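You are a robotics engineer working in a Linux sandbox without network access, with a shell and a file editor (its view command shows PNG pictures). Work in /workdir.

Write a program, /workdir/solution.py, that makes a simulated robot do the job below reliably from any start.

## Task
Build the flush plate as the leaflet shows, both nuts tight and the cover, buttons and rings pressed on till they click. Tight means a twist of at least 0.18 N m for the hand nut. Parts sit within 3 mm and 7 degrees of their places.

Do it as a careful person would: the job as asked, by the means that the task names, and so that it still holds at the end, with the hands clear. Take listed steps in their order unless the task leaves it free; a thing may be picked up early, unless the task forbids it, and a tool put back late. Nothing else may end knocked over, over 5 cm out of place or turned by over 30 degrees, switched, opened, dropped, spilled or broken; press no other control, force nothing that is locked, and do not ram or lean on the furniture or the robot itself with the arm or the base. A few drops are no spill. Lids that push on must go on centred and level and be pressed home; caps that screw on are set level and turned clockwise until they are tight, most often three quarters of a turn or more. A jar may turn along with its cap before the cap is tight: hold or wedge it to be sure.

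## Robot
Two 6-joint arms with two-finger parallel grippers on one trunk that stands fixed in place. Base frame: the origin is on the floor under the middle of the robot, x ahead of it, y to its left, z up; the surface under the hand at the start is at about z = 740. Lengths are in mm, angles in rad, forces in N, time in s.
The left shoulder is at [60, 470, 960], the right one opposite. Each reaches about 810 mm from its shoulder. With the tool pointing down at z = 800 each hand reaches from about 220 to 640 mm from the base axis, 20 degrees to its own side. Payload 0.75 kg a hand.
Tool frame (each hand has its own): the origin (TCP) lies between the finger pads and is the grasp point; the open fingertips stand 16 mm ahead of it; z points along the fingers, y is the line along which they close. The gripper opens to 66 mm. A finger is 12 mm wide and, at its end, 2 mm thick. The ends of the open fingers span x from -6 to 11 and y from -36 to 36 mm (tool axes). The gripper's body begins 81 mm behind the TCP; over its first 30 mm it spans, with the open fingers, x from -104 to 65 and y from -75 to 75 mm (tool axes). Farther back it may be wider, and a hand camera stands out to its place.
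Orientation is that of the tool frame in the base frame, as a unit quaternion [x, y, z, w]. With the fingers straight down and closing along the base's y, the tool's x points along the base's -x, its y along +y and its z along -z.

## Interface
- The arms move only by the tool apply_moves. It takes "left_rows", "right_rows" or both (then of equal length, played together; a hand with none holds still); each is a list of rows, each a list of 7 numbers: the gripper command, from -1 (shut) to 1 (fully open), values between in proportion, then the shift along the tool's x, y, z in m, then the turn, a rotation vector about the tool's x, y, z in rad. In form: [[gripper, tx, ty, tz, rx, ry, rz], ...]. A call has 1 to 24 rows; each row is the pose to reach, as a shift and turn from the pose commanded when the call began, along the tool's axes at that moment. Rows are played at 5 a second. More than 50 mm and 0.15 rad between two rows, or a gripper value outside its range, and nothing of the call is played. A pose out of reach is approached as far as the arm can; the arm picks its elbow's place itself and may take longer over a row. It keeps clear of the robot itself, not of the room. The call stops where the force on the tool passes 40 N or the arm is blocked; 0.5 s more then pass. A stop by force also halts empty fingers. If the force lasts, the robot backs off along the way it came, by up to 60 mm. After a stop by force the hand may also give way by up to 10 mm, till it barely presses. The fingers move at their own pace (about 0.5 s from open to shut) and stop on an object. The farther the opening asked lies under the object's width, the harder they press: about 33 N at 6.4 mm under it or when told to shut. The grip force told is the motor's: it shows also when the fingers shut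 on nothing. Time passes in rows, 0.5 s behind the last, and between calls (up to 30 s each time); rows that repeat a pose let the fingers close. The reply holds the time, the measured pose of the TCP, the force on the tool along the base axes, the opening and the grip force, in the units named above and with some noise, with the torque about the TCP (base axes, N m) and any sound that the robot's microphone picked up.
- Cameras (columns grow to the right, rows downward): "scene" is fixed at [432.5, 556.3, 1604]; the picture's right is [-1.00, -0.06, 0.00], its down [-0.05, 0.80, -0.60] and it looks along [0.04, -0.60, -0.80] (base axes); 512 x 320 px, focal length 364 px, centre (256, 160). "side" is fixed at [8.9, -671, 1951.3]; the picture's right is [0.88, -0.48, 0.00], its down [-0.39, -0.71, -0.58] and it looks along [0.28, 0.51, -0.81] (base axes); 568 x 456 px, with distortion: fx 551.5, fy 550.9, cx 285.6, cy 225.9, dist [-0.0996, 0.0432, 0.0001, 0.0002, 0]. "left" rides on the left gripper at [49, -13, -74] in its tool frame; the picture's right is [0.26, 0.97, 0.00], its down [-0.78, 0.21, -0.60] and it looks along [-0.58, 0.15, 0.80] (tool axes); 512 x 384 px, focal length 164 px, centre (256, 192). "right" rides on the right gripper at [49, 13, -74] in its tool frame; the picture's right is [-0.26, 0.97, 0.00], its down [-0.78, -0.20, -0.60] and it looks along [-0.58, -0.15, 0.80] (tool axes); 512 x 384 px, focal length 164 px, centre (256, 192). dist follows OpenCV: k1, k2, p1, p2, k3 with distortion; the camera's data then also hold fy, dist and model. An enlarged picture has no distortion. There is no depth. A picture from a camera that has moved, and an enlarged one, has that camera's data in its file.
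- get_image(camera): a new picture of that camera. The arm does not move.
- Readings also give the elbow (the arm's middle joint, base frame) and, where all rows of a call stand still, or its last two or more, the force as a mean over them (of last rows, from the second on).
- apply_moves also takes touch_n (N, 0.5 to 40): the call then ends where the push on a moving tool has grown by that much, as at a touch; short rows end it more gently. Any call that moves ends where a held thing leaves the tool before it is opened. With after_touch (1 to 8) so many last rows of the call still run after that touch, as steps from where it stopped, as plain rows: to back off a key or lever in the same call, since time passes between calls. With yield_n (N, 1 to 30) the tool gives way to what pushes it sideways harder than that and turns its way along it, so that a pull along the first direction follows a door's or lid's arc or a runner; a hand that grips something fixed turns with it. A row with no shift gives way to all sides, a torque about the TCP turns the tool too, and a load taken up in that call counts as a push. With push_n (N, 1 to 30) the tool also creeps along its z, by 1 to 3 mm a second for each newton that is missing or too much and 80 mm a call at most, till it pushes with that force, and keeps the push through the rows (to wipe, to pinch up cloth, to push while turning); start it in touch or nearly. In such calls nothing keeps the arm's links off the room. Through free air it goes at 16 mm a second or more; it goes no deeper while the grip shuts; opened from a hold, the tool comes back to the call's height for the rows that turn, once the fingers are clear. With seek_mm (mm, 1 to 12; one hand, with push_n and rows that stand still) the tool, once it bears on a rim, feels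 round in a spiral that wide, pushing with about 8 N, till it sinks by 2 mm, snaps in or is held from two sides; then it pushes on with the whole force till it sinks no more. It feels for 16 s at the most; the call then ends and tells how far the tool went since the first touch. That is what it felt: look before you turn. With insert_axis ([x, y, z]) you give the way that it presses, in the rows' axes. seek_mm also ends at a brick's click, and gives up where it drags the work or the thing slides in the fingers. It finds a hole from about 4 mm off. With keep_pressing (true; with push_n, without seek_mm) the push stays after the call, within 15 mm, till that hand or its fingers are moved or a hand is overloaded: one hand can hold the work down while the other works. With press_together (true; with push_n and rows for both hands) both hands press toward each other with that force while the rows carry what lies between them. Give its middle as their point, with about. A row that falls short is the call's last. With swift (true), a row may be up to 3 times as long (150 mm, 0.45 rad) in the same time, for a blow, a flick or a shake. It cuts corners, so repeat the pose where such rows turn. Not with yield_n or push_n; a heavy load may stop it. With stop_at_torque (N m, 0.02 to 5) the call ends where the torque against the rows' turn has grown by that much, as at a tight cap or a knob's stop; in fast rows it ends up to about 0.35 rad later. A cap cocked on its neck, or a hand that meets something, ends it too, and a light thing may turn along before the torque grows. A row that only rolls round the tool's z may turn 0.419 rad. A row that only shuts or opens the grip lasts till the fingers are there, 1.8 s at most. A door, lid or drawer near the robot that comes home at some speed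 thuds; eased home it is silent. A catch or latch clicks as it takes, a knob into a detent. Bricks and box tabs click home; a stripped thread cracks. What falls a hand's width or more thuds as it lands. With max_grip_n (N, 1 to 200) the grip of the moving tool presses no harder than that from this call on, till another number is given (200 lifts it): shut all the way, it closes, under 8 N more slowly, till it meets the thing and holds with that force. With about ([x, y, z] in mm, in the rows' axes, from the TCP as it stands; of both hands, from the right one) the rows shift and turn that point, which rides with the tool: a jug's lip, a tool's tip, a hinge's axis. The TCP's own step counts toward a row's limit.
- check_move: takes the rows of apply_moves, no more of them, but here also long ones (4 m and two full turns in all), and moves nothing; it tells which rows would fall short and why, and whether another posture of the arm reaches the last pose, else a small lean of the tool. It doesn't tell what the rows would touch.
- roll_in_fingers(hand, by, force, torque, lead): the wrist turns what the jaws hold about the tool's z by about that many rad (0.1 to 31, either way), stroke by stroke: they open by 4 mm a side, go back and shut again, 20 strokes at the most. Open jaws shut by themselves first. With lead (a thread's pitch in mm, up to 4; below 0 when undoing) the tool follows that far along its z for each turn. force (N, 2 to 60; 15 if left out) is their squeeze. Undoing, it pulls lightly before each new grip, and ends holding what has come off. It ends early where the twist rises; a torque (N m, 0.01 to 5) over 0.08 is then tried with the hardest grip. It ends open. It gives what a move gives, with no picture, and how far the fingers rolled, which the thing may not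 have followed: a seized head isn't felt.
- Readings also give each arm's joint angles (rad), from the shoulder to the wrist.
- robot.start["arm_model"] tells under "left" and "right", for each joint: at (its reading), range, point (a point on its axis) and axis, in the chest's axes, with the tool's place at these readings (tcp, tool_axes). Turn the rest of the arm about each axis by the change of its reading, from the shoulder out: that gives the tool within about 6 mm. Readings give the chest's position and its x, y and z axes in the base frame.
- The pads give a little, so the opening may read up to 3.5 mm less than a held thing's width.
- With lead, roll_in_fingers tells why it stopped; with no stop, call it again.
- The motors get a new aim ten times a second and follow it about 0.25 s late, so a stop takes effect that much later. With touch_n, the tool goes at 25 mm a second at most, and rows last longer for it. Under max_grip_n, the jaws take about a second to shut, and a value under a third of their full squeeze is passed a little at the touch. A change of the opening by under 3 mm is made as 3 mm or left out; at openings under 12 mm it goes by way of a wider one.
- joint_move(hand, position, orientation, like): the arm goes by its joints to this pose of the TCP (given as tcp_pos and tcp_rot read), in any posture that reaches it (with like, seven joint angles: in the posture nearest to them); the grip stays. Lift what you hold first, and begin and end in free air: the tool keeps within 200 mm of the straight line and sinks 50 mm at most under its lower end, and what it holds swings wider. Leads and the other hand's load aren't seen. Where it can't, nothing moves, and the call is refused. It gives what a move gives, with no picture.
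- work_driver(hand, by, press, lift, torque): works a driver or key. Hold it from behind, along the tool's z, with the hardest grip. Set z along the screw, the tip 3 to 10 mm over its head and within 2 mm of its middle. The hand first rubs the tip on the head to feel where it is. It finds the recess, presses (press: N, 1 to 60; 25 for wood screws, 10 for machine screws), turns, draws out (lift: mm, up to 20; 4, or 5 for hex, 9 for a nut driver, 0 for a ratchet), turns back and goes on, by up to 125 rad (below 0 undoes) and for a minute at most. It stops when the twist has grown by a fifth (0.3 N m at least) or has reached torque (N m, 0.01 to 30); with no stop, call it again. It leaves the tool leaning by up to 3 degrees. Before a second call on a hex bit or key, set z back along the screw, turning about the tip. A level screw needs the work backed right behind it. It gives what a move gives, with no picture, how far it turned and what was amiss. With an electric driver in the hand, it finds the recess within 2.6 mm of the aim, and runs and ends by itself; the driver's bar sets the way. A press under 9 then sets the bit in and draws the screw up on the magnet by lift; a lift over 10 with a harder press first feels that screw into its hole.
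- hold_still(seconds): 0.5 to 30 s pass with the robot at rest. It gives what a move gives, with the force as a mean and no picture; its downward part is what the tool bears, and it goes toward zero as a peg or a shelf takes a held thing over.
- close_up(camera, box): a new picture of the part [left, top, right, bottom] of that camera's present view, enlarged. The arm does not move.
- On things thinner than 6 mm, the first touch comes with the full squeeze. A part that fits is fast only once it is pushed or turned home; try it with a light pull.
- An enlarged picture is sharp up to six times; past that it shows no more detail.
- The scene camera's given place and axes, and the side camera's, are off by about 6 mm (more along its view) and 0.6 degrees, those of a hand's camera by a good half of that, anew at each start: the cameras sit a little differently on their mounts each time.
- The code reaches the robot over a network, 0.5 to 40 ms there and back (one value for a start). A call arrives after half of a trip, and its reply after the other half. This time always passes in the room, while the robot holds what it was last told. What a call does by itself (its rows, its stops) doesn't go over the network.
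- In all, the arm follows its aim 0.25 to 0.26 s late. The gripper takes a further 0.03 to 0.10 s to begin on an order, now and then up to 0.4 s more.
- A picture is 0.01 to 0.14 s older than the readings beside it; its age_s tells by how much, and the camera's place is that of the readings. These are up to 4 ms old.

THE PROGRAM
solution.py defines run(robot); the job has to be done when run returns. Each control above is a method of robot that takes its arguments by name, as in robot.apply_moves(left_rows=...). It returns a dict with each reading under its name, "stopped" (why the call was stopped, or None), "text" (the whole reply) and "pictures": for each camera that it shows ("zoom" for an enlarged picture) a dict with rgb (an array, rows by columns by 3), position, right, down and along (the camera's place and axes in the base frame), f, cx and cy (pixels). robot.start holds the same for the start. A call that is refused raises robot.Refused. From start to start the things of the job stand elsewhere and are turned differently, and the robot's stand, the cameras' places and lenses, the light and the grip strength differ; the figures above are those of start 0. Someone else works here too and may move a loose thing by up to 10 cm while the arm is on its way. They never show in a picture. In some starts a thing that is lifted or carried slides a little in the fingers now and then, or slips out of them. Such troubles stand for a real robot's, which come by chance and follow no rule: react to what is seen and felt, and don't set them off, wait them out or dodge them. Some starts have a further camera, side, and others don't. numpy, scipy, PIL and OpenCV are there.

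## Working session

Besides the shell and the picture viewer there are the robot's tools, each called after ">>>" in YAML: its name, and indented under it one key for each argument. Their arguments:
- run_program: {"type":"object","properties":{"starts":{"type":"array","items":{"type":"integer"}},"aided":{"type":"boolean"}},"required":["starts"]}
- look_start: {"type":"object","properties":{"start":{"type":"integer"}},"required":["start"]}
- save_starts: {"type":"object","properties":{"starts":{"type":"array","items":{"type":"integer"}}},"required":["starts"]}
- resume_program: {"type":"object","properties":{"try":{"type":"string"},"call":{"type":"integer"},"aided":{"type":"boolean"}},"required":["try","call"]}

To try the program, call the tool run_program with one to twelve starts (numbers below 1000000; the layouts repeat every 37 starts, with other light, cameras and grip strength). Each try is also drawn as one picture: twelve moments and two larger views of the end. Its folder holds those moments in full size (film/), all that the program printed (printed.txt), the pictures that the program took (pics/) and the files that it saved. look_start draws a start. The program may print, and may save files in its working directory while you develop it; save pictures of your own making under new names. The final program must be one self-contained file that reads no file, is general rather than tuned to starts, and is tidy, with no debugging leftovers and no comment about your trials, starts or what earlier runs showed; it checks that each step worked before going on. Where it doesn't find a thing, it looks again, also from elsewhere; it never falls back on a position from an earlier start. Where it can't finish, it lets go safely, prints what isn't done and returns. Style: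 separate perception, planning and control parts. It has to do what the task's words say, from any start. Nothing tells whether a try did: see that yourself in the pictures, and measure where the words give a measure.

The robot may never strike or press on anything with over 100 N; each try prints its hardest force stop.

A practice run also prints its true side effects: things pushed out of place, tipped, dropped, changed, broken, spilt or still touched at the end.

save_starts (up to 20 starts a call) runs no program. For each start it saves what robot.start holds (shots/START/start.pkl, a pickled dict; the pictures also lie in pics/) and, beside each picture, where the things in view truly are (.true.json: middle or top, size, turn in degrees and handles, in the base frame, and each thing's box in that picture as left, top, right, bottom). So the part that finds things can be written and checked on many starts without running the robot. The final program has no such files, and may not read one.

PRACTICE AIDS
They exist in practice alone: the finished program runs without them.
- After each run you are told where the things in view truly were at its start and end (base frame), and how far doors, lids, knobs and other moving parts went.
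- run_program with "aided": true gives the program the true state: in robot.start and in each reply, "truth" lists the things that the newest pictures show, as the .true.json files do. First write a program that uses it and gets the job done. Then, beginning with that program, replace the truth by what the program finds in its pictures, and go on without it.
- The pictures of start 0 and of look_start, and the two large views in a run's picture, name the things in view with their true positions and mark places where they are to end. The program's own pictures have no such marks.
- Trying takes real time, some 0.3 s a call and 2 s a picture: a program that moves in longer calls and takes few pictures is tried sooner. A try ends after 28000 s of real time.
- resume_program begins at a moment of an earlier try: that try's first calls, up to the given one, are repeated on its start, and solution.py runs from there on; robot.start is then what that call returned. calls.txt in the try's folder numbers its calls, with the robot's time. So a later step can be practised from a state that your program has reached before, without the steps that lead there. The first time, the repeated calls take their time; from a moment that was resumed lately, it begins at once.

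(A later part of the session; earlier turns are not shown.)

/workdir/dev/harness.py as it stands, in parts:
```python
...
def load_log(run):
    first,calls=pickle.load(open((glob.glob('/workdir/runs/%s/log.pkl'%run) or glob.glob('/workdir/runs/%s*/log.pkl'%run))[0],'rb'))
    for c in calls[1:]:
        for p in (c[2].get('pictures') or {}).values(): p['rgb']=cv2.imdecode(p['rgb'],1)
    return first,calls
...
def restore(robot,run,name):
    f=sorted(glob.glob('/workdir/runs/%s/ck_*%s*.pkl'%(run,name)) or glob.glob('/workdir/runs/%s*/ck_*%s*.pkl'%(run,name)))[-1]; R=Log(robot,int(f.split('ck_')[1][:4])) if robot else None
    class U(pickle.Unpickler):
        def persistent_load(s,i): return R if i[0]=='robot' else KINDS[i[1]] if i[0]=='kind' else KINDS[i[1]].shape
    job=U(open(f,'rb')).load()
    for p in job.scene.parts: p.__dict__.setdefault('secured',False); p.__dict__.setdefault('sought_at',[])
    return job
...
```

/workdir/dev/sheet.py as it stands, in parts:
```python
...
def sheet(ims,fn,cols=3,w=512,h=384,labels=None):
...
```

>>> run_program:
  starts: [38,40,41,48,49,53,54,55]
  aided: true

```text
start 38: the program ran to its end; ended at 961 s after 747 calls; force stops 0; side effects: none; picture: runs/044_start38/film.png
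truly, at the start (base frame, mm): cross brace middle [607.0, 305.0, 764.0], turned -90.0 degrees; red push rod middle [397.0, 347.0, 766.0], turned -174.0 degrees; return spring middle [402.0, 204.0, 756.0], turned -54.0 degrees; blue push rod middle [328.0, 66.0, 766.0], turned 12.0 degrees; return spring middle [316.0, 132.0, 756.0], turned -144.0 degrees; hand nut middle [322.0, 313.0, 757.0], turned 13.0 degrees; large flush button middle [328.0, -33.0, 761.0], turned -28.0 degrees; hand nut middle [321.0, 227.0, 757.0], turned -118.0 degrees; small flush button middle [374.0, 114.0, 761.0], turned -88.0 degrees; cover plate middle [496.0, -169.0, 767.0], turned -90.0 degrees; large trim ring middle [448.0, 331.0, 754.0], turned 88.0 degrees; small trim ring middle [344.0, -174.0, 754.0], turned 57.0 degrees; back plate middle [472.0, 65.0, 769.0], turned -90.0 degrees; flush plate board middle [502.0, 55.0, 749.0], turned -90.0 degrees; flush plate leaflet middle [634.0, -5.0, 897.0], turned -90.0 degrees; guest soap middle [385.0, -330.0, 751.0], turned -90.0 degrees
truly, at the end (base frame, mm): cross brace middle [474.0, 66.0, 762.0], turned -90.0 degrees; red push rod middle [473.0, 107.0, 774.0], turned 160.0 degrees; return spring middle [473.0, 107.0, 774.0], turned -49.0 degrees; blue push rod middle [474.0, 23.0, 774.0], turned 32.0 degrees; return spring middle [474.0, 23.0, 774.0], turned -117.0 degrees; hand nut middle [432.0, 65.0, 775.0], turned -49.0 degrees; large flush button middle [473.0, 107.0, 793.0], turned -10.0 degrees; hand nut middle [516.0, 65.0, 775.0], turned -149.0 degrees; small flush button middle [474.0, 23.0, 793.0], turned -99.0 degrees; cover plate middle [474.0, 65.0, 777.0], turned -90.0 degrees; large trim ring middle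 [474.0, 107.0, 796.0], turned 92.0 degrees; small trim ring middle [474.0, 23.0, 796.0], turned 26.0 degrees; guest soap middle [385.0, -330.0, 751.0], turned -90.0 degrees; green guest tray left front ear middle [372.0, -458.0, 741.0], turned to -0.0 degrees (shut 90.0, open 0.0); green guest tray left inner wall middle [448.0, -412.0, 741.0], turned to -0.0 degrees (shut 90.0, open 0.0); green guest tray left wall top middle [448.0, -435.0, 741.0], turned to -0.0 degrees (shut 90.0, open 0.0)
truly, parts that move: green guest tray left inner wall turns from 90 (shut) to 0 (open) degrees: -0 at the start, -0 to -0 on the way, -0 at the end; green guest tray left front ear turns from 90 (shut) to 0 (open) degrees: -0 at the start, -0 to -0 on the way, -0 at the end; green guest tray left wall top turns from 90 (shut) to 0 (open) degrees: -0 at the start, -0 to -0 on the way, -0 at the end
The flush plate is built.;  calls 747 MB 288

start 40: the program ran to its end; ended at 987 s after 755 calls; force stops 0; side effects: none; picture: runs/044_start40/film.png
truly, at the start (base frame, mm): cross brace middle [557.0, 155.0, 764.0], turned -90.0 degrees; red push rod middle [315.0, -174.0, 766.0], turned 48.0 degrees; return spring middle [296.0, 46.0, 756.0], turned 87.0 degrees; blue push rod middle [436.0, 199.0, 766.0], turned 131.0 degrees; return spring middle [290.0, 234.0, 756.0], turned 98.0 degrees; hand nut middle [296.0, -28.0, 757.0], turned -73.0 degrees; large flush button middle [322.0, -235.0, 761.0], turned -90.0 degrees; hand nut middle [289.0, 142.0, 757.0], turned 135.0 degrees; small flush button middle [339.0, -295.0, 761.0], turned -117.0 degrees; cover plate middle [446.0, -319.0, 767.0], turned -90.0 degrees; large trim ring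 middle [431.0, 66.0, 754.0], turned -148.0 degrees; small trim ring middle [299.0, -399.0, 754.0], turned -141.0 degrees; flush plate leaflet middle [583.0, -155.0, 897.0], turned -90.0 degrees; back plate middle [422.0, -85.0, 769.0], turned -90.0 degrees; flush plate board middle [452.0, -95.0, 749.0], turned -90.0 degrees; guest soap middle [335.0, -480.0, 751.0], turned -90.0 degrees
truly, at the end (base frame, mm): cross brace middle [419.0, -86.0, 762.0], turned -90.0 degrees; red push rod middle [420.0, -44.0, 774.0], turned 51.0 degrees; return spring middle [420.0, -44.0, 774.0], turned 76.0 degrees; blue push rod middle [420.0, -128.0, 774.0], turned 30.0 degrees; return spring middle [419.0, -128.0, 774.0], turned -168.0 degrees; hand nut middle [462.0, -86.0, 775.0], turned -102.0 degrees; large flush button middle [420.0, -44.0, 793.0], turned -88.0 degrees; hand nut middle [378.0, -86.0, 775.0], turned 72.0 degrees; small flush button middle [420.0, -128.0, 793.0], turned -97.0 degrees; cover plate middle [420.0, -86.0, 777.0], turned -90.0 degrees; large trim ring middle [420.0, -44.0, 796.0], turned 68.0 degrees; small trim ring middle [420.0, -128.0, 796.0], turned -106.0 degrees; guest soap middle [335.0, -480.0, 751.0], turned -90.0 degrees; lip balm tin middle [418.0, -480.0, 750.0], turned -90.0 degrees; hand lotion middle [505.0, -480.0, 776.0], turned -90.0 degrees; green guest tray left inner wall middle [398.0, -562.0, 741.0], turned to -0.0 degrees (shut 90.0, open 0.0)
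truly, parts that move: green guest tray left inner wall turns from 90 (shut) to 0 (open) degrees: -0 at the start, -0 to -0 on the way, -0 at the end; green guest tray left wall top turns from 90 (shut) to 0 (open) degrees: -0 at the start, -0 to -0 on the way, -0 at the end; green guest tray left front ear turns from 90 (shut) to 0 (open) degrees: -0 at the start, -0 to -0 on the way, -0 at the end
The flush plate is built.;  calls 755 MB 287

start 41: the program ran to its end; ended at 1107 s after 853 calls; force stops 0; side effects: none; picture: runs/044_start41/film.png
truly, at the start (base frame, mm): cross brace middle [657.0, 305.0, 764.0], turned -90.0 degrees; red push rod middle [373.0, -18.0, 766.0], turned 80.0 degrees; return spring middle [365.0, 255.0, 756.0], turned -89.0 degrees; blue push rod middle [370.0, 131.0, 766.0], turned -127.0 degrees; return spring middle [488.0, 251.0, 756.0], turned 142.0 degrees; hand nut middle [410.0, 155.0, 757.0], turned 141.0 degrees; large flush button middle [408.0, 60.0, 761.0], turned 150.0 degrees; hand nut middle [368.0, 304.0, 757.0], turned -179.0 degrees; small flush button middle [421.0, -17.0, 761.0], turned -96.0 degrees; cover plate middle [546.0, -169.0, 767.0], turned -90.0 degrees; large trim ring middle [550.0, 258.0, 754.0], turned -70.0 degrees; small trim ring middle [383.0, -231.0, 754.0], turned -138.0 degrees; back plate middle [522.0, 65.0, 769.0], turned -90.0 degrees; flush plate board middle [552.0, 55.0, 749.0], turned -90.0 degrees; flush plate leaflet middle [684.0, -5.0, 897.0], turned -90.0 degrees; guest soap middle [435.0, -330.0, 751.0], turned -90.0 degrees
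truly, at the end (base frame, mm): cross brace middle [528.0, 60.0, 762.0], turned -90.0 degrees; red push rod middle [528.0, 102.0, 774.0], turned 128.0 degrees; return spring middle [528.0, 101.0, 774.0], turned -84.0 degrees; blue push rod middle [528.0, 18.0, 774.0], turned -101.0 degrees; return spring middle [528.0, 18.0, 774.0], turned 147.0 degrees; hand nut middle [570.0, 60.0, 775.0], turned 134.0 degrees; large flush button middle [528.0, 102.0, 793.0], turned 174.0 degrees; hand nut middle [486.0, 60.0, 775.0], turned 136.0 degrees; small flush button middle [528.0, 18.0, 793.0], turned -87.0 degrees; cover plate middle [528.0, 60.0, 777.0], turned -90.0 degrees; large trim ring middle [528.0, 102.0, 796.0], turned -69.0 degrees; small trim ring middle [528.0, 18.0, 796.0], turned -47.0 degrees; guest soap middle [435.0, -330.0, 751.0], turned -90.0 degrees; green guest tray left front ear middle [422.0, -458.0, 741.0], turned to -0.0 degrees (shut 90.0, open 0.0); green guest tray left inner wall middle [498.0, -412.0, 741.0], turned to -0.0 degrees (shut 90.0, open 0.0); green guest tray left wall top middle [498.0, -435.0, 741.0], turned to -0.0 degrees (shut 90.0, open 0.0)
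truly, parts that move: green guest tray left inner wall turns from 90 (shut) to 0 (open) degrees: -0 at the start, -0 to -0 on the way, -0 at the end; green guest tray left front ear turns from 90 (shut) to 0 (open) degrees: -0 at the start, -0 to -0 on the way, -0 at the end; green guest tray left wall top turns from 90 (shut) to 0 (open) degrees: -0 at the start, -0 to -0 on the way, -0 at the end; green guest tray left outer wall turns from 90 (shut) to 0 (open) degrees: 0 at the start, 0 to 0 on the way, 0 at the end
The flush plate is built.;  calls 853 MB 315

start 48: the program ran to its end; ended at 1082 s after 836 calls; force stops 1, the hardest at 40 N; side effects: flush ring half is still touched; picture: runs/044_start48/film.png
truly, at the start (base frame, mm): cross brace middle [557.0, 305.0, 764.0], turned -90.0 degrees; red push rod middle [465.0, 279.0, 766.0], turned 2.0 degrees; return spring middle [480.0, 377.0, 756.0], turned -104.0 degrees; blue push rod middle [407.0, 316.0, 766.0], turned -49.0 degrees; return spring middle [330.0, 90.0, 756.0], turned -14.0 degrees; hand nut middle [440.0, 359.0, 757.0], turned 14.0 degrees; large flush button middle [315.0, -7.0, 761.0], turned 167.0 degrees; hand nut middle [343.0, 358.0, 757.0], turned -46.0 degrees; small flush button middle [289.0, -90.0, 761.0], turned -101.0 degrees; cover plate middle [446.0, -169.0, 767.0], turned -90.0 degrees; large trim ring middle [467.0, 230.0, 754.0], turned -90.0 degrees; small trim ring middle [291.0, -226.0, 754.0], turned 82.0 degrees; flush plate leaflet middle [584.0, -5.0, 897.0], turned -90.0 degrees; back plate middle [422.0, 65.0, 769.0], turned -90.0 degrees; flush plate board middle [452.0, 55.0, 749.0], turned -90.0 degrees; guest soap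 middle [335.0, -330.0, 751.0], turned -90.0 degrees
truly, at the end (base frame, mm): cross brace middle [422.0, 66.0, 762.0], turned -90.0 degrees; red push rod middle [422.0, 107.0, 774.0], turned -31.0 degrees; return spring middle [422.0, 23.0, 774.0], turned -142.0 degrees; blue push rod middle [422.0, 23.0, 774.0], turned -37.0 degrees; return spring middle [422.0, 108.0, 774.0], turned -2.0 degrees; hand nut middle [464.0, 65.0, 775.0], turned -92.0 degrees; large flush button middle [422.0, 108.0, 793.0], turned 157.0 degrees; hand nut middle [380.0, 65.0, 775.0], turned -135.0 degrees; small flush button middle [422.0, 23.0, 793.0], turned -59.0 degrees; cover plate middle [422.0, 65.0, 777.0], turned -90.0 degrees; large trim ring middle [422.0, 107.0, 796.0], turned -66.0 degrees; small trim ring middle [599.0, -77.0, 969.0], turned 82.0 degrees; flush plate leaflet middle [610.0, -5.0, 902.0], turned -90.0 degrees; guest soap middle [335.0, -330.0, 751.0], turned -90.0 degrees; green guest tray left front ear middle [322.0, -458.0, 741.0], turned to -0.0 degrees (shut 90.0, open 0.0); green guest tray left inner wall middle [398.0, -412.0, 741.0], turned to -0.0 degrees (shut 90.0, open 0.0)
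truly, parts that move: green guest tray left inner wall turns from 90 (shut) to 0 (open) degrees: -0 at the start, -0 to -0 on the way, -0 at the end; green guest tray left front ear turns from 90 (shut) to 0 (open) degrees: -0 at the start, -0 to -0 on the way, -0 at the end; green guest tray left wall top turns from 90 (shut) to 0 (open) degrees: -0 at the start, -0 to -0 on the way, -0 at the end
Not done: the small trim ring could not be fitted. Still to fit: small trim ring.;  calls 836 MB 313

start 49: the program ran to its end; ended at 325 s after 196 calls; force stops 0; side effects: none; picture: runs/044_start49/film.png
truly, at the start (base frame, mm): cross brace middle [657.0, 355.0, 764.0], turned -90.0 degrees; red push rod middle [375.0, 374.0, 766.0], turned 55.0 degrees; return spring middle [428.0, 229.0, 756.0], turned 99.0 degrees; blue push rod middle [421.0, 145.0, 766.0], turned -177.0 degrees; return spring middle [374.0, 138.0, 756.0], turned -131.0 degrees; hand nut middle [519.0, 415.0, 757.0], turned 12.0 degrees; large flush button middle [381.0, -142.0, 761.0], turned -115.0 degrees; hand nut middle [563.0, 353.0, 757.0], turned 118.0 degrees; small flush button middle [368.0, 220.0, 761.0], turned -63.0 degrees; cover plate middle [546.0, -119.0, 767.0], turned -90.0 degrees; large trim ring middle [444.0, 299.0, 754.0], turned 177.0 degrees; small trim ring middle [410.0, -212.0, 754.0], turned -80.0 degrees; guest soap middle [435.0, -280.0, 751.0], turned -90.0 degrees; lip balm tin middle [518.0, -280.0, 750.0], turned -90.0 degrees; back plate middle [522.0, 115.0, 769.0], turned -90.0 degrees; hand lotion middle [605.0, -280.0, 776.0], turned -90.0 degrees
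truly, at the end (base frame, mm): cross brace middle [523.0, 114.0, 762.0], turned -90.0 degrees; red push rod middle [376.0, 373.0, 766.0], turned 55.0 degrees; return spring middle [429.0, 228.0, 756.0], turned 99.0 degrees; blue push rod middle [422.0, 144.0, 766.0], turned -177.0 degrees; return spring middle [374.0, 137.0, 756.0], turned -131.0 degrees; hand nut middle [530.0, 360.0, 757.0], turned 22.0 degrees; large flush button middle [381.0, -143.0, 761.0], turned -115.0 degrees; hand nut middle [564.0, 114.0, 775.0], turned 62.0 degrees; small flush button middle [369.0, 219.0, 761.0], turned -63.0 degrees; cover plate middle [546.0, -120.0, 767.0], turned -90.0 degrees; large trim ring middle [445.0, 298.0, 754.0], turned 177.0 degrees; small trim ring middle [410.0, -213.0, 754.0], turned -80.0 degrees; green guest tray left front ear middle [422.0, -408.0, 741.0], turned to -0.0 degrees (shut 90.0, open 0.0); back plate middle [522.0, 114.0, 769.0], turned -90.0 degrees; guest soap middle [435.0, -280.0, 751.0], turned -90.0 degrees; flush plate board middle [553.0, 104.0, 749.0], turned -90.0 degrees
truly, parts that move: green guest tray left inner wall turns from 90 (shut) to 0 (open) degrees: -0 at the start, -0 to -0 on the way, -0 at the end; green guest tray left front ear turns from 90 (shut) to 0 (open) degrees: -0 at the start, -0 to -0 on the way, -0 at the end; green guest tray front wall turns from 90 (shut) to 0 (open) degrees: -0 at the start, -0 to -0 on the way, -0 at the end; green guest tray left wall top turns from 90 (shut) to 0 (open) degrees: -0 at the start, -0 to -0 on the way, -0 at the end
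f.fit_all(inner)
    ~~~~~~~~~~~~^^^^^^^
  File "/workdir/dev/built.py", line 2024, in fit_all
    self.fit(part)
    ~~~~~~~~^^^^^^
  File "/workdir/dev/job.py", line 19, in <lambda>
    setattr(cls,name,lambda s,*a,**k:f(orig,s,*a,**k))
                                     ~^^^^^^^^^^^^^^^
  File "/workdir/dev/job.py", line 118, in _
    if not NOW.get('goon'): return o(s,p)
                                   ~^^^^^
  File "/workdir/dev/built.py", line 1992, in fit
    self.bring(part)
    ~~~~~~~~~~^^^^^^
  File "/workdir/dev/built.py", line 1889, in bring
    self.take(part, move)
    ~~~~~~~~~^^^^^^^^^^^^
  File "/workdir/dev/job.py", line 19, in <lambda>
    setattr(cls,name,lambda s,*a,**k:f(orig,s,*a,**k))
                                     ~^^^^^^^^^^^^^^^
  File "/workdir/dev/job.py", line 75, in _
    say(s,'TAKE',p.name,m.arm.side,'tilt',round(np.degrees(m.grip.tilt)),'w',m.grip.width,'cost %.1f'%m.cost,'from',p.pose[:3,3],'to',m.place[:3,3]); o(s,p,m)
                                                                                                                                                      ~^^^^^^^
  File "/workdir/dev/built.py", line 1789, in take
    pictures = self.see_part(arm, part, *((2, 0.05) if toppled else ()))
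  File "/workdir/dev/job.py", line 19, in <lambda>
    setattr(cls,name,lambda s,*a,**k:f(orig,s,*a,**k))
                                     ~^^^^^^^^^^^^^^^
  File "/workdir/dev/job.py", line 57, in _
    m=NOW['m']; say(s,'  part',p.name,m.step*MR,'share %.2f n %d'%(m.share,m.count),None if p.pose is None else p.pose[:3,3]); show(s,a,NOW['pics'][1],'part')
                                                                           ^^^^^^^
  File "/workdir/dev/job.py", line 35, in <lambda>
    Match.count=property(lambda s:sum(len(o.points) for o,_ in s._outlines(4)))
                                                               ~~~~~~~~~~~^^^
  File "/workdir/dev/built.py", line 754, in _outlines
    bodies, riders = [[Body(b.shape, self.moved(b.pose)) for b in group] for group in (self.bodies, self.riders)]
                                     ~~~~~~~~~~^^^^^^^^
  File "/workdir/dev/built.py", line 751, in moved
    return nudged(pose, self.step, self.centre)
  File "/workdir/dev/built.py", line 87, in nudged
    return frame(rotation @ (pose[:3, 3] - centre) + centre + step[:3], rotation @ pose[:3, :3])
                             ~~~~^^^^^^^
TypeError: 'NoneType' object is not subscriptable
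 calls 196 MB 291

start 53: the program ran to its end; ended at 1156 s after 917 calls; force stops 0; side effects: none; picture: runs/044_start53/film.png
truly, at the start (base frame, mm): cross brace middle [657.0, 155.0, 764.0], turned -90.0 degrees; red push rod middle [552.0, 177.0, 766.0], turned -176.0 degrees; return spring middle [376.0, 216.0, 756.0], turned 54.0 degrees; blue push rod middle [567.0, 143.0, 766.0], turned 104.0 degrees; return spring middle [401.0, 116.0, 756.0], turned -156.0 degrees; hand nut middle [501.0, 225.0, 757.0], turned 36.0 degrees; large flush button middle [387.0, -187.0, 761.0], turned -120.0 degrees; hand nut middle [406.0, -96.0, 757.0], turned -102.0 degrees; small flush button middle [372.0, -317.0, 761.0], turned 39.0 degrees; cover plate middle [546.0, -319.0, 767.0], turned -90.0 degrees; large trim ring middle [501.0, 133.0, 754.0], turned -6.0 degrees; small trim ring middle [427.0, -405.0, 754.0], turned 46.0 degrees; back plate middle [522.0, -85.0, 769.0], turned -90.0 degrees; flush plate board middle [552.0, -95.0, 749.0], turned -90.0 degrees; flush plate leaflet middle [683.0, -155.0, 897.0], turned -90.0 degrees; guest soap middle [435.0, -480.0, 751.0], turned -90.0 degrees
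truly, at the end (base frame, mm): cross brace middle [520.0, -85.0, 762.0], turned -90.0 degrees; red push rod middle [521.0, -43.0, 774.0], turned -161.0 degrees; return spring middle [520.0, -127.0, 774.0], turned 34.0 degrees; blue push rod middle [520.0, -127.0, 774.0], turned 70.0 degrees; return spring middle [520.0, -43.0, 774.0], turned -170.0 degrees; hand nut middle [478.0, -85.0, 775.0], turned 68.0 degrees; large flush button middle [521.0, -43.0, 793.0], turned -105.0 degrees; hand nut middle [562.0, -85.0, 775.0], turned -136.0 degrees; small flush button middle [520.0, -127.0, 793.0], turned 40.0 degrees; cover plate middle [520.0, -85.0, 777.0], turned -90.0 degrees; large trim ring middle [521.0, -43.0, 796.0], turned 10.0 degrees; small trim ring middle [520.0, -127.0, 796.0], turned 77.0 degrees; guest soap middle [435.0, -480.0, 751.0], turned -90.0 degrees; lip balm tin middle [518.0, -480.0, 750.0], turned -90.0 degrees; green guest tray left front ear middle [422.0, -608.0, 741.0], turned to -0.0 degrees (shut 90.0, open 0.0); green guest tray left inner wall middle [498.0, -562.0, 741.0], turned to -0.0 degrees (shut 90.0, open 0.0)
truly, parts that move: green guest tray left inner wall turns from 90 (shut) to 0 (open) degrees: -0 at the start, -0 to -0 on the way, -0 at the end; green guest tray left front ear turns from 90 (shut) to 0 (open) degrees: -0 at the start, -0 to -0 on the way, -0 at the end
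The flush plate is built.;  calls 917 MB 382

start 54: the program ran to its end; ended at 1081 s after 779 calls; force stops 0; side effects: none; picture: runs/044_start54/film.png
truly, at the start (base frame, mm): cross brace middle [607.0, 205.0, 764.0], turned -90.0 degrees; return spring middle [328.0, -92.0, 756.0], turned 178.0 degrees; blue push rod middle [410.0, 279.0, 766.0], turned -17.0 degrees; return spring middle [466.0, 275.0, 756.0], turned 116.0 degrees; hand nut middle [332.0, 246.0, 757.0], turned 106.0 degrees; large flush button middle [332.0, -145.0, 761.0], turned -95.0 degrees; hand nut middle [484.0, 215.0, 757.0], turned 39.0 degrees; small flush button middle [372.0, -258.0, 761.0], turned -90.0 degrees; cover plate middle [496.0, -269.0, 767.0], turned -90.0 degrees; large trim ring middle [344.0, 10.0, 754.0], turned -60.0 degrees; small trim ring middle [332.0, -327.0, 754.0], turned 167.0 degrees; back plate middle [472.0, -35.0, 769.0], turned -90.0 degrees; flush plate board middle [502.0, -45.0, 749.0], turned -90.0 degrees; flush plate leaflet middle [634.0, -105.0, 897.0], turned -90.0 degrees; guest soap middle [385.0, -430.0, 751.0], turned -90.0 degrees; lip balm tin middle [468.0, -430.0, 750.0], turned -90.0 degrees
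truly, at the end (base frame, mm): cross brace middle [470.0, -36.0, 762.0], turned -90.0 degrees; return spring middle [471.0, 6.0, 774.0], turned -163.0 degrees; blue push rod middle [471.0, -78.0, 774.0], turned 31.0 degrees; return spring middle [471.0, -78.0, 774.0], turned 155.0 degrees; large flush button middle [471.0, 6.0, 793.0], turned -88.0 degrees; hand nut middle [513.0, -36.0, 775.0], turned 20.0 degrees; small flush button middle [471.0, -78.0, 793.0], turned -71.0 degrees; cover plate middle [471.0, -36.0, 777.0], turned -90.0 degrees; large trim ring middle [471.0, 6.0, 796.0], turned -45.0 degrees; small trim ring middle [471.0, -78.0, 796.0], turned -173.0 degrees; guest soap middle [385.0, -430.0, 751.0], turned -90.0 degrees; lip balm tin middle [468.0, -430.0, 750.0], turned -90.0 degrees; green guest tray left front ear middle [372.0, -558.0, 741.0], turned to -0.0 degrees (shut 90.0, open 0.0); green guest tray left inner wall middle [448.0, -512.0, 741.0], turned to -0.0 degrees (shut 90.0, open 0.0); green guest tray left wall top middle [448.0, -535.0, 741.0], turned to -0.0 degrees (shut 90.0, open 0.0); green guest tray left outer wall middle [448.0, -558.0, 741.0], turned to 0.0 degrees (shut 90.0, open 0.0)
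truly, parts that move: green guest tray left inner wall turns from 90 (shut) to 0 (open) degrees: -0 at the start, -0 to -0 on the way, -0 at the end; green guest tray left front ear turns from 90 (shut) to 0 (open) degrees: -0 at the start, -0 to -0 on the way, -0 at the end; green guest tray left wall top turns from 90 (shut) to 0 (open) degrees: -0 at the start, -0 to -0 on the way, -0 at the end; green guest tray left outer wall turns from 90 (shut) to 0 (open) degrees: 0 at the start, 0 to 0 on the way, 0 at the end
The flush plate is built.;  calls 779 MB 294

start 55: the program ran to its end; ended at 1059 s after 765 calls; force stops 0; side effects: none; picture: runs/044_start55/film.png
truly, at the start (base frame, mm): cross brace middle [607.0, 255.0, 764.0], turned -90.0 degrees; red push rod middle [322.0, -7.0, 766.0], turned 175.0 degrees; return spring middle [335.0, 152.0, 756.0], turned 82.0 degrees; blue push rod middle [354.0, 93.0, 766.0], turned -29.0 degrees; return spring middle [456.0, 140.0, 756.0], turned -174.0 degrees; hand nut middle [365.0, -88.0, 757.0], turned -132.0 degrees; large flush button middle [368.0, 25.0, 761.0], turned 6.0 degrees; hand nut middle [416.0, 219.0, 757.0], turned -5.0 degrees; small flush button middle [346.0, -174.0, 761.0], turned 148.0 degrees; cover plate middle [496.0, -219.0, 767.0], turned -90.0 degrees; large trim ring middle [517.0, 180.0, 754.0], turned -90.0 degrees; small trim ring middle [357.0, -291.0, 754.0], turned 127.0 degrees; back plate middle [472.0, 15.0, 769.0], turned -90.0 degrees; flush plate leaflet middle [634.0, -55.0, 897.0], turned -90.0 degrees; flush plate board middle [502.0, 5.0, 749.0], turned -90.0 degrees; guest soap middle [385.0, -380.0, 751.0], turned -90.0 degrees
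truly, at the end (base frame, mm): cross brace middle [474.0, 13.0, 762.0], turned -90.0 degrees; red push rod middle [473.0, 55.0, 774.0], turned -163.0 degrees; return spring middle [474.0, -29.0, 774.0], turned 80.0 degrees; blue push rod middle [474.0, -29.0, 774.0], turned -43.0 degrees; return spring middle [474.0, 55.0, 774.0], turned -171.0 degrees; hand nut middle [516.0, 13.0, 775.0], turned -145.0 degrees; large flush button middle [473.0, 55.0, 793.0], turned -3.0 degrees; hand nut middle [432.0, 13.0, 775.0], turned -75.0 degrees; small flush button middle [474.0, -29.0, 793.0], turned 148.0 degrees; cover plate middle [474.0, 13.0, 777.0], turned -90.0 degrees; large trim ring middle [474.0, 55.0, 796.0], turned -84.0 degrees; small trim ring middle [474.0, -29.0, 796.0], turned 113.0 degrees; guest soap middle [385.0, -380.0, 751.0], turned -90.0 degrees; green guest tray left front ear middle [372.0, -508.0, 741.0], turned to -0.0 degrees (shut 90.0, open 0.0); lip balm tin middle [468.0, -380.0, 750.0], turned -90.0 degrees; green guest tray left inner wall middle [448.0, -462.0, 741.0], turned to -0.0 degrees (shut 90.0, open 0.0)
truly, parts that move: green guest tray left inner wall turns from 90 (shut) to 0 (open) degrees: -0 at the start, -0 to -0 on the way, -0 at the end; green guest tray left front ear turns from 90 (shut) to 0 (open) degrees: -0 at the start, -0 to -0 on the way, -0 at the end; green guest tray left wall top turns from 90 (shut) to 0 (open) degrees: -0 at the start, -0 to -0 on the way, -0 at the end
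The flush plate is built.;  calls 765 MB 291
```

```bash
cd /workdir; python dev/summ.py 044; sed -n '/FIT small trim ring/,$p' runs/044_start48/o.txt | cut -c1-250 | head -80
```

```text
044_start38 built takes 12 maxcost 2.3 rubs 2 nuts ['31deg z18. n23 1.22/-0.37 0.14/-0.45', '28deg z18. n13 2.70/-0.27 0.00/-0.23'] cpu ['87']
044_start40 built takes 13 maxcost 3.6 rubs 1 nuts ['28deg z18. n19 1.35/-0.26 0.00/-0.31', '36deg z18. n13 2.83/-0.26 0.27/-0.27'] cpu ['101']
044_start41 built takes 13 maxcost 3.2 rubs 7 nuts ['31deg z18. n25 0.54/-0.26 0.00/-0.26', '35deg z18. n13 2.97/-0.11 0.14/-0.31'] cpu ['106']
      Trying again: the cover plate slipped out of the fingers.
044_start48 FAILED takes 13 maxcost 6.5 rubs 5 nuts ['33deg z18. n21 0.14/-0.32 0.14/-0.31', '33deg z18. n13 2.97/-0.21 0.00/-0.2'] cpu ['90']
      Trying again: the left arm cannot reach its goal.
      Trying again: the left arm cannot reach its goal.
      Trying again: the left arm cannot reach its goal.
      Trying again: the place for the small trim ring is out of reach as it is held.
      Trying again: the place for the small trim ring is out of reach as it is held.
      Trying again: the place for the small trim ring is out of reach as it is held.
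      Trying again: the place for the small trim ring is out of reach as it is held.
      Trying again: the place for the small trim ring is out of reach as it is held.
      Trying again: the place for the small trim ring is out of reach as it is held.
      Not done: the small trim ring could not be fitted. Still to fit: small trim ring.
      While clearing up: the place for the small trim ring is out of reach as it is held.
      While clearing up: the place for the small trim ring is out of reach as it is held.
         STOP stopped in row 8 (left hand): the force on the tool passed its limit at 40 N (the readings are from after the stop); the c
      While clearing up: the left arm did not get through: stopped in row 8 (left hand): the force on the tool passed its limit at 40 N 
[729] FIT small trim ring cpu 90 07:04:31 clock None
[729] TAKE small trim ring right tilt 15 w 47.3 cost 0.9 from [-131.35 -290.42   -0.39] to [ -0. -42.  44.]
[733]   part small trim ring [ 1.03 -1.01 -1.55 -2.23  3.15  0.  ] share 0.86 n 947 [-130.34 -291.44   -1.95]
     truth small trim ring [-129. -292.    5.] yaw 83.0 tilt 0 [ 0. 11.]
[735]     up 1 h 3.4 [-0.17  1.14  0.    8.75 -5.7   2.12]
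[738]     low 3 h 1.1 [-0.54 -1.27  0.    2.79  0.31  0.83] Fz 4.2
[742]   held [-0.86 -0.21  0.24 -0.16  2.55 -0.13] share 0.84 n 995 at [-130.16 -288.39   28.06] axis [ 4.24 -8.41] gap 45.2
[745]   held [ 0.05 -0.02 -0.04 -0.6  -0.72  0.16] share 0.89 n 997 at [ -1.22 -42.01  85.21] axis [1.74 1.54] gap 45.2
[747]     up 1 h 10.1 [-0.07 -0.56  0.    5.82 -3.63 -2.98]
      locate right [0.28 0.1  0.09 1.64 2.54 0.01] share 0.81 n 1236 tries 1
[750]   held [ 0.    0.    0.02  0.77  0.77 -0.21] share 0.87 n 995 at [  0.68 -39.99  66.29] axis [-7.06 -3.94] gap 45.2
[751]     up 1 h 3.8 [ 0.28 -0.46  0.    7.13 -2.64 -1.91]
[754]     low 3 h 1.0 [ 1.12  1.51  0.    9.76 -8.92 -1.31] Fz 6.0
[757]   held [ 0.01  0.   -0.05 -0.4   1.77  0.11] share 0.94 n 885 at [ -1.41 -43.63  44.83] axis [10.88 10.75] gap 45.2
[761]   part small trim ring [ -0.26  -0.59   0.12 -92.31  74.19  -0.  ] share 0.90 n 549 [ -0.66 -43.1   42.15]
     truth small trim ring [  0. -44.  50.] yaw 128.0 tilt 7 [41. 59.]
[761] TAKE small trim ring left tilt 15 w 47.3 cost 6.5 from [ -0.66 -43.1   42.15] to [ -0. -42.  44.]
[767]   part small trim ring [-0.52 -0.34  0.13 -4.01  0.12  0.29] share 0.84 n 685 [ -1.18 -43.46  42.28]
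     truth small trim ring [  0. -44.  50.] yaw 128.0 tilt 7 [41. 59.]
[773]     up 5 h 2.4 [  0.66  -1.24   0.   -10.66  -5.41  -3.69]
[776]     low 3 h 0.6 [ 0.29  0.07  0.   -6.06 -4.62  4.61] Fz 3.0
[780]   held [ -2.34  -0.07   0.95  -4.82 -57.78   0.27] share 0.88 n 912 at [ -3.91 -36.42  60.58] axis [84.05 34.52] gap 45.8
[783]   held [-0.   -0.02 -0.01  0.81 -0.26 -0.08] share 0.90 n 874 at [ -2.51 -37.39  82.25] axis [41.76 -5.85] gap 45.8
[785]     up 1 h 5.9 [  1.62   0.47   0.    -5.55 -11.42   8.83]
      locate left [-0.03  0.01 -0.23  0.09 -0.09 -0.5 ] share 0.70 n 1584 tries 1
[788]   held [ 0.01  0.01 -0.06  1.36  1.84 -0.12] share 0.90 n 887 at [  0.02 -43.79  62.41] axis [5.81 1.47] gap 45.8
[792]     up 4 h 2.3 [ 0.57  0.41  0.   -9.12 -9.1   0.02]
[796]     low 4 h 0.7 [-0.29 -0.16  0.   -7.3  -4.   -6.31] Fz 3.7
[799]   held [  0.09  -0.01  -0.08   1.47 -76.7   -0.02] share 0.90 n 866 at [  0.25 -41.82  44.74] axis [-21.25  57.37] gap 45.8
[802]     up 2 h 8.2 [-0.29 -1.17  0.    4.99  2.13 -2.29]
      locate left [ 0.16 -0.11  0.57  0.31  1.13 -0.61] share 0.72 n 1622 tries 1
[805]   held [   0.42    0.02    0.07    6.67 -330.67    2.16] share 0.85 n 859 at [  4.22 -44.92  64.22] axis [-225.03  258.75] gap 45.8
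[810]     up 5 h 82.6 [  52.15  -50.32    0.   -164.04 -158.11  -83.12]
Trying again: the left arm cannot reach its goal.
[821]   held [ -0.31   0.01  -0.15   7.89 -30.78   2.7 ] share 0.83 n 865 at [ 175.18 -207.61  322.44] axis [-681.1   687.43] gap 45.8
Trying again: the left arm cannot reach its goal.
[830]   held [  -1.79    0.13   -0.37   29.76 -529.19   35.61] share 0.86 n 825 at [130.35 -87.96 151.66] axis [-752.66 -501.89] gap 45.3
Trying again: the left arm cannot reach its goal.
Trying again: the place for the small trim ring is out of reach as it is held.
Trying again: the place for the small trim ring is out of reach as it is held.
Trying again: the place for the small trim ring is out of reach as it is held.
Trying again: the place for the small trim ring is out of reach as it is held.
Trying again: the place for the small trim ring is out of reach as it is held.
Trying again: the place for the small trim ring is out of reach as it is held.
Not done: the small trim ring could not be fitted. Still to fit: small trim ring.
While clearing up: the place for the small trim ring is out of reach as it is held.
While clearing up: the place for the small trim ring is out of reach as it is held.
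   STOP stopped in row 8 (left hand): the force on the tool passed its limit at 40 N (the readings are from after the stop); the commanded pose is now the measured one F [-8.1  6.7 -3.1] T [-0.1, -0.15, -0.04]
While clearing up: the left arm did not get through: stopped in row 8 (left hand): the force on the tool passed its limit at 40 N (the readings are from after the stop); the commanded pose is now the measured one.Traceback (most recent call last):
  File "/workdir/dev/summ.py", line 19, in <module>
    print(d.split('/')[-1],'built' if any('is built' in l for l in L) else 'FAILED','takes',len(takes),'maxcost',max([float(t[4]) for t in takes] or [0]),'rubs',rubs,
                                                                                                                            ~^^^
TypeError: 'NoneType' object is not subscriptable
```

View /workdir/runs/044_start48/film.png

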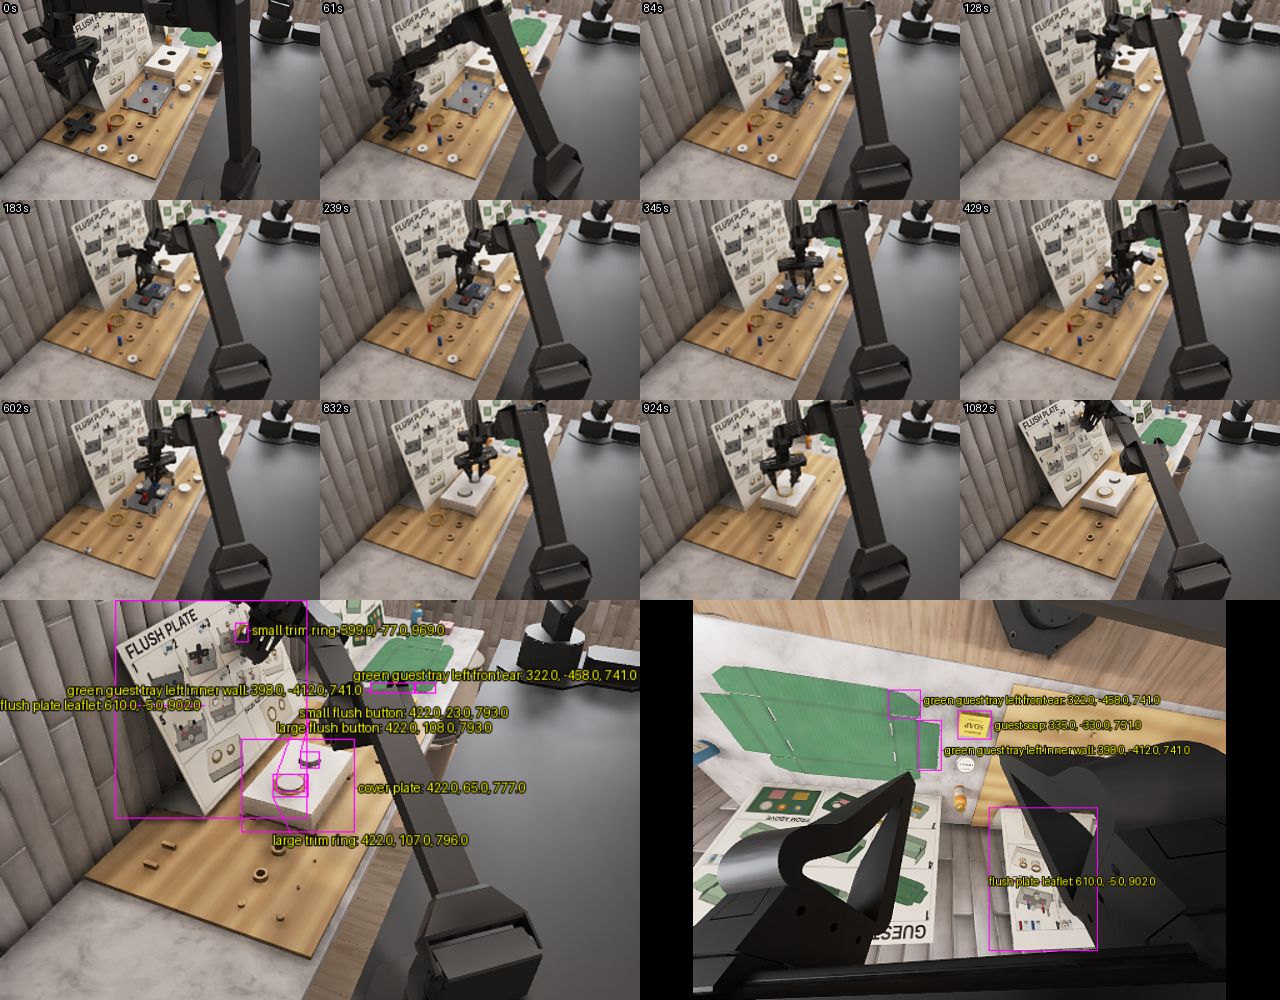

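```bash
cd /workdir; for d in runs/044_*; do echo $d; sed -n '/FIT large flush button/,$p' $d/o.txt | grep -E " part .*(ring|button)|low |PRESS|rub|Trying|held" | awk '/PRESS/{print "   " p3; print "   " p2; print "   " p1; f=1; next} f&&/part/{print "   after:" $0; f=0} {p3=p2;p2=p1;p1=$0}' | grep -v "^   \[.*button" | sed 's/share [0-9.]* n [0-9]*//; s/  */ /g' | tail -8 | cut -c1-170; done
cd dev; cat > /tmp/t.py <<'EOF'
from job import *
s=restore(None,'044_start48','fit_small_trim'); a=s.arms[0]; print(a.link.low,a.link.high,a.link.upper,a.link.fore,a.link.hand)
first,calls=load_log('044_start48')
for n in range(804,812):
    c=calls[n]; print(n,c[0],np.array(c[2].get('left_joint angles',[0])),[k for k in c[2] if 'reach' in k])
EOF
PYTHONPATH=$PYTHONPATH:. python /tmp/t.py
```

```text
runs/044_start38
 [673] low 4 h -1.1 [ -0.05 0.64 0. -8.12 -11.25 -2.22] Fz 3.9
 [676] held [ 0.03 0. -0.04 2.22 12.35 -0.41] at [ 0.1 42.04 42.19] axis [ 23.1 -12.46] gap 57.1
 [680] part large trim ring [ 1.08 -0.33 -0.63 20.25 53.01 -0. ] [ 0.79 41.79 41.38]
 after:[696] part large trim ring [ 0.05 0.37 -1.06 -19.43 -5.68 5.7 ] [ 0.87 42.05 40.31]
 [724] low 3 h -0.7 [-0.02 -0.8 0. -1.89 -5.8 0.66] Fz 2.3
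 [727] held [ 0.02 0.01 -0.11 -0.62 4.14 0.22] at [ 0.53 -41.39 42.3 ] axis [ 9.95 -0.31] gap 45.6
 [731] part small trim ring [ 0.86 0.83 -0.95 0.54 0.84 0. ] [ 0.86 -41.16 41.05]
 after:[745] part small trim ring [-0.09 -0.26 -1.16 0.11 1.13 0. ] [ 0.76 -41.42 39.88]
runs/044_start40
 [682] low 3 h -1.3 [ 0.72 1.02 0. 11.34 -9.74 2.75] Fz 2.1
 [685] held [-0.02 0.01 -0.01 -0.25 4.27 -0.01] at [-0.71 41.59 45.39] axis [13.58 8.84] gap 57.3
 [689] part large trim ring [ 0.65 -0.26 -0.35 2.13 0.29 -0. ] [ 0.65 41.75 41.65]
 after:[707] part large trim ring [ 0.02 -0.15 -1.09 23.04 35.53 0. ] [ 0.48 41.72 40.57]
 [734] low 3 h 0.1 [ 0.26 0.77 0. 11.27 -6.24 2.93] Fz 3.5
 [737] held [ 0.01 -0. -0.04 -0.43 4.15 0.01] at [ -0.55 -42.01 45.16] axis [ 7.89 10.53] gap 45.4
 [741] part small trim ring [ 0.62 0.27 -1.21 2.2 5.87 -0. ] [ 0.59 -41.72 40.79]
 after:[754] part small trim ring [-0.1 -0.2 -0.84 -3.43 0.34 0. ] [ 0.48 -41.94 39.95]
runs/044_start41
 [782] low 3 h 0.0 [-0.47 0.39 0. -3.58 -2.7 2.75] Fz 2.5
 [785] held [ 0. -0.01 0. 0.36 1.6 -0.11] at [ 0.13 42.63 42.59] axis [3.75 0.69] gap 57.8
 [789] part large trim ring [ 0.01 0.18 -0.29 2.53 3.22 0. ] [-0.01 42.2 41.71]
 after:[805] part large trim ring [ 0.6 -0.47 -1.9 0.68 -5.05 -0. ] [ 0.62 41.73 39.81]
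 [831] low 3 h 1.3 [ 1.86 0.34 0. 5.98 -9.97 -0.12] Fz 2.8
 [834] held [ 0.01 0.01 -0.04 -0.59 1.57 0.41] at [ -0.71 -42.33 45.45] axis [ 9.22 10.52] gap 45.5
 [838] part small trim ring [ 1.3 0.83 -0.69 -0.88 -0.07 -0. ] [ 1.3 -41.17 41.31]
 after:[851] part small trim ring [-0.47 -0.22 -1.39 0.01 1.07 -0. ] [ 0.82 -41.4 39.92]
runs/044_start48
 after:[579] part large flush button [-0.09 0.18 -1.17 0.07 1.09 0. ] [ 0.36 42.08 31.16]
 [662] low 3 h 0.3 [ 0.65 1.35 0. 7.12 4.77 -0.97] Fz 2.2
 [665] held [ 0.01 -0.02 0.71 -3.07 9.89 -0.06] at [ -1.15 -39.59 32.06] axis [32.19 4.83] gap 32.2
 after:[680] part small flush button [-0.29 -0.63 -1.36 0.81 -3.15 -0. ] [ 0.25 -42.72 30.88]
 [707] low 4 h 0.7 [ 0.88 0.13 0. -2.46 1.09 -3.71] Fz 3.1
 [710] held [ -0. -0. -0.07 -1.67 -17.82 0.09] at [-0.2 42.71 44.69] axis [ 5.39 19.52] gap 57.8
 [714] part large trim ring [ 0.65 -0.58 -0.83 4.61 2.22 0. ] [ 0.64 41.45 41.17]
 after:[729] part large trim ring [-0.29 0.37 -1.23 0.43 -0.28 -0. ] [ 0.35 41.82 39.94]
runs/044_start49
runs/044_start53
 [824] low 4 h -0.9 [0.3 0.92 0. 9.05 7.23 0.26] Fz 3.1
 [827] held [-0.1 0.01 0.12 -0.33 46.33 0.18] at [ 0.76 41.39 43.18] axis [ 28.27 -24.79] gap 58.0
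 [831] part large trim ring [ 0.09 -0.05 -0.57 -1.82 -2.87 0. ] [ 0.1 41.94 41.43]
 after:[850] part large trim ring [-0.38 -0.02 -0.57 1.6 5.06 -0. ] [-0.31 41.93 40.87]
 [894] low 4 h -0.8 [-0.36 0.09 0. 5.13 -8.23 0.43] Fz 3.0
 [897] held [-0.03 0.01 0.03 -0.23 6.7 0.05] at [ 0.3 -42.27 42.71] axis [12.18 11.06] gap 45.7
 [901] part small trim ring [ 0.47 0.31 -1.02 -1.69 5.08 -0. ] [ 0.45 -41.7 40.98]
 after:[916] part small trim ring [-0. -0.1 -1.11 1.53 -0.58 -0. ] [ 0.45 -41.79 39.87]
runs/044_start54
 [708] low 3 h 1.1 [ 0.29 0.8 0. -1.04 -6.84 0.94] Fz 3.4
 [711] held [ 0.06 -0.01 -0.01 -1.37 -1.02 0.49] at [ 0.81 41.66 43.49] axis [ 8.35 -5.36] gap 57.0
 [715] part large trim ring [ 0.62 -0.33 -0.33 1.51 1.14 0. ] [ 0.61 41.68 41.67]
 after:[732] part large trim ring [-0.13 0.17 -1.27 -0.62 0.71 0. ] [ 0.48 41.85 40.4 ]
 [758] low 0 h 1.1 [ 0.66 -0.44 0. 3.57 -7.23 -29.58] Fz 6.3
 [761] held [-0.11 -0.02 -0.12 -3.32 25.7 0.68] at [ -0.82 -41.98 44.77] axis [28.55 17.47] gap 45.3
 [765] part small trim ring [ 0.75 0.56 -1.07 -0.54 5.8 -0. ] [ 0.72 -41.44 40.93]
 after:[778] part small trim ring [-0.2 -0.18 -1.38 0.41 1.89 -0. ] [ 0.51 -41.62 39.55]
runs/044_start55
 [698] low 3 h -0.3 [ 1.28 -0.78 0. -12.94 -11.77 0.8 ] Fz 4.4
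 [701] held [ 0. 0.01 0.03 -0.31 4.61 0.07] at [-0.03 42.28 42.41] axis [11.89 -5.94] gap 57.1
 [705] part large trim ring [ 0.67 -0.26 -0.59 1.36 1.43 -0. ] [ 0.66 41.74 41.41]
 after:[720] part large trim ring [-0.12 0.21 -1.12 -0.62 -0.09 0. ] [ 0.54 41.95 40.29]
 [743] low 3 h 0.9 [ 0.13 1.89 0. 19.25 -13.02 -1.23] Fz 5.2
 [746] held [ 0.01 -0.01 -0. -0.55 2.12 0.17] at [ -0.44 -43.12 45.06] axis [16.45 21.01] gap 45.3
 [750] part small trim ring [ 0.5 0.71 -1.09 1.36 7.08 0. ] [ 0.46 -41.28 40.91]
 after:[763] part small trim ring [-0.12 -0.16 -1.44 -1.66 0.71 0. ] [ 0.33 -41.45 39.47]
[-3.05 -3.19 -0.16 -3.05 -1.83 -3.06] [ 3.05 -0.15  2.91  3.05  2.2   3.05] 305.81899875579995 299.99348326255347 199.82354716098908
804 close_up [0] []
805 close_up [0] []
806 apply_moves [0.88 1.18 0.   0.26 0.06 1.87 0.11] []
807 apply_moves [0.87 1.15 0.   0.22 0.07 2.12 0.13] []
808 apply_moves [0.87 1.12 0.   0.27 0.11 2.1  0.2 ] []
809 apply_moves [0.87 1.12 0.   0.27 0.11 2.09 0.21] []
810 apply_moves [0.87 1.11 0.   0.28 0.11 2.09 0.21] []
811 apply_moves [0.87 1.11 0.   0.28 0.11 2.09 0.21] []
```

```bash
cd /workdir; ls runs/044_start48/*watch* runs/044_start48/v05[0-4]*; cd dev; cat > /tmp/t.py <<'EOF'
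from job import *
first,calls=load_log('044_start48')
n=[k for k,c in enumerate(calls) if c[0]=='close_up' and 470<k<560]
print(n)
sheet([calls[k][2]['pictures']['zoom']['rgb'] for k in n[-12:]],'/tmp/s.jpg',cols=4,w=400,h=300)
EOF
PYTHONPATH=$PYTHONPATH:. python /tmp/t.py; sed -n '/FIT cover/,/FIT large flush/p' ../runs/044_start48/o.txt | cut -c1-200
```

```text
runs/044_start48/v0493_watch.jpg
runs/044_start48/v0499_watch.jpg
runs/044_start48/v0511_held.jpg
runs/044_start48/v0511_watch.jpg
runs/044_start48/v0511_watch.jpg
runs/044_start48/v0515_part.jpg
runs/044_start48/v0534_part.jpg
runs/044_start48/v0537_part.jpg
runs/044_start48/v0546_held.jpg
runs/044_start48/v0549_held.jpg
[471, 474, 478, 488, 490, 493, 497, 499, 509, 511, 515, 520, 534, 537, 546, 549, 553, 554]
[474] FIT cover plate cpu 66 07:02:01 clock None
[474] TAKE cover plate right tilt 10 w 36 cost 1.9 from [  23.84 -233.61    0.81] to [ 0.  0. 12.]
[478]   part cover plate [ 2.74 -1.53 -2.36 -3.41  0.76  3.11] share 0.74 n 374 [  26.57 -235.2    -1.55]
     truth cover plate [  26. -235.   18.] yaw -90.0 tilt 0 [ 0. 37.]
[480]     up 1 h 2.8 [ 0.65  0.31  0.    0.32 -3.13  1.69]
[484]     low 4 h 0.1 [ 0.06  0.04  0.    2.48 -2.53 -0.12] Fz 4.0
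[488]   held [ 0.29 -0.18  0.48  3.86  1.92  0.62] share 0.80 n 172 at [  24.06 -235.49   22.49] axis [7.97 5.47] gap 34.4
     believed [  24.21 -235.39   40.99]
     truth cover plate [  23. -235.   43.] yaw -90.0 tilt 0 [23. 62.]
     plate []
      locate left [ 1.23  0.59  1.31  1.95 -2.05 11.07] share 0.72 n 662 tries 1
      watch [-1.65  1.25 -0.3   5.42 -3.47  1.04] share 0.83 n 395 sd [0.16 0.14 0.16 0.96 1.14 0.74]
[493]   held [ 0.01 -0.1   0.14 -1.53  0.5   0.13] share 0.88 n 171 at [-3.07 -0.08 67.47] axis [ 5.35 -0.18] gap 34.4
     believed [-2.97 -0.08 85.97]
     truth cover plate [-2. -1. 86.] yaw -90.0 tilt 0 [ 67. 105.]
     plate [array([ 1., -1., 20.])]
[496]     up 2 h 4.1 [ 0.09  0.81  0.   10.46 -7.7   0.69]
      locate left [ 0.36  0.57  0.16 -0.61 -1.73 -2.29] share 0.72 n 435 tries 1
      watch [-0.59 -0.24  0.52  2.4  -1.36  0.31] share 0.85 n 494 sd [0.11 0.12 0.15 0.92 0.88 0.76]
[499]   held [ 0.03 -0.01 -0.08 -1.64  0.08 -0.64] share 0.88 n 171 at [ 0.12  0.01 46.04] axis [2.53 3.22] gap 34.4
     believed [ 0.17  0.07 64.54]
     truth cover plate [ 2. -1. 64.] yaw -90.0 tilt 0 [45. 84.]
     plate [array([ 1., -1., 20.])]
[502]     up 3 h 2.6 [-0.42  0.18  0.   11.97 -6.21  4.74]
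[507]     low 5 h 1.2 [ 0.77  0.36  0.    8.39 -9.55  2.49] Fz 2.1
      watch [-0.18  0.64  0.48 -0.68 -0.92 -0.35] share 0.86 n 544 sd [0.1  0.11 0.15 0.88 0.91 0.7 ]
[511]   held [ 0.01  0.05 -0.12  0.16  0.44  0.18] share 0.88 n 170 at [-0.99  0.19 11.76] axis [9.82 9.33] gap 34.4
     believed [-0.81  0.36 30.26]
     truth cover plate [ 1. -1. 30.] yaw -90.0 tilt 1 [ 9. 50.]
     plate [array([ 1., -1., 20.])]
      locate right [ 0.31  0.47  0.11  1.05 -0.5   1.39] share 0.48 n 490 tries 3
[515]   part cover plate [ -0.16  -0.79  -0.76   8.22 -13.17   0.5 ] share 0.75 n 364 [-0.9  -0.46 11.  ]
     truth cover plate [ 1. -1. 29.] yaw -90.0 tilt 0 [10. 47.]
[515] PRESS cover plate
      locate left [-0.83  0.13 -0.71  4.43  2.89 -1.31] share 0.39 n 387 tries 3
[525]     up 4 h 5.1 [-0.47  0.84  0.   -7.6  -7.37  5.22]
   HEARD 'snap'
[534]   part cover plate [ 1.35 -0.13 -0.58  1.36 -1.09  4.18] share 0.86 n 374 [ 0.47 -0.56 10.42]
     truth cover plate [ 1. -1. 28.] yaw -90.0 tilt 0 [ 9. 46.]
[534] FIT large flush button cpu 71 07:02:34 clock None
```

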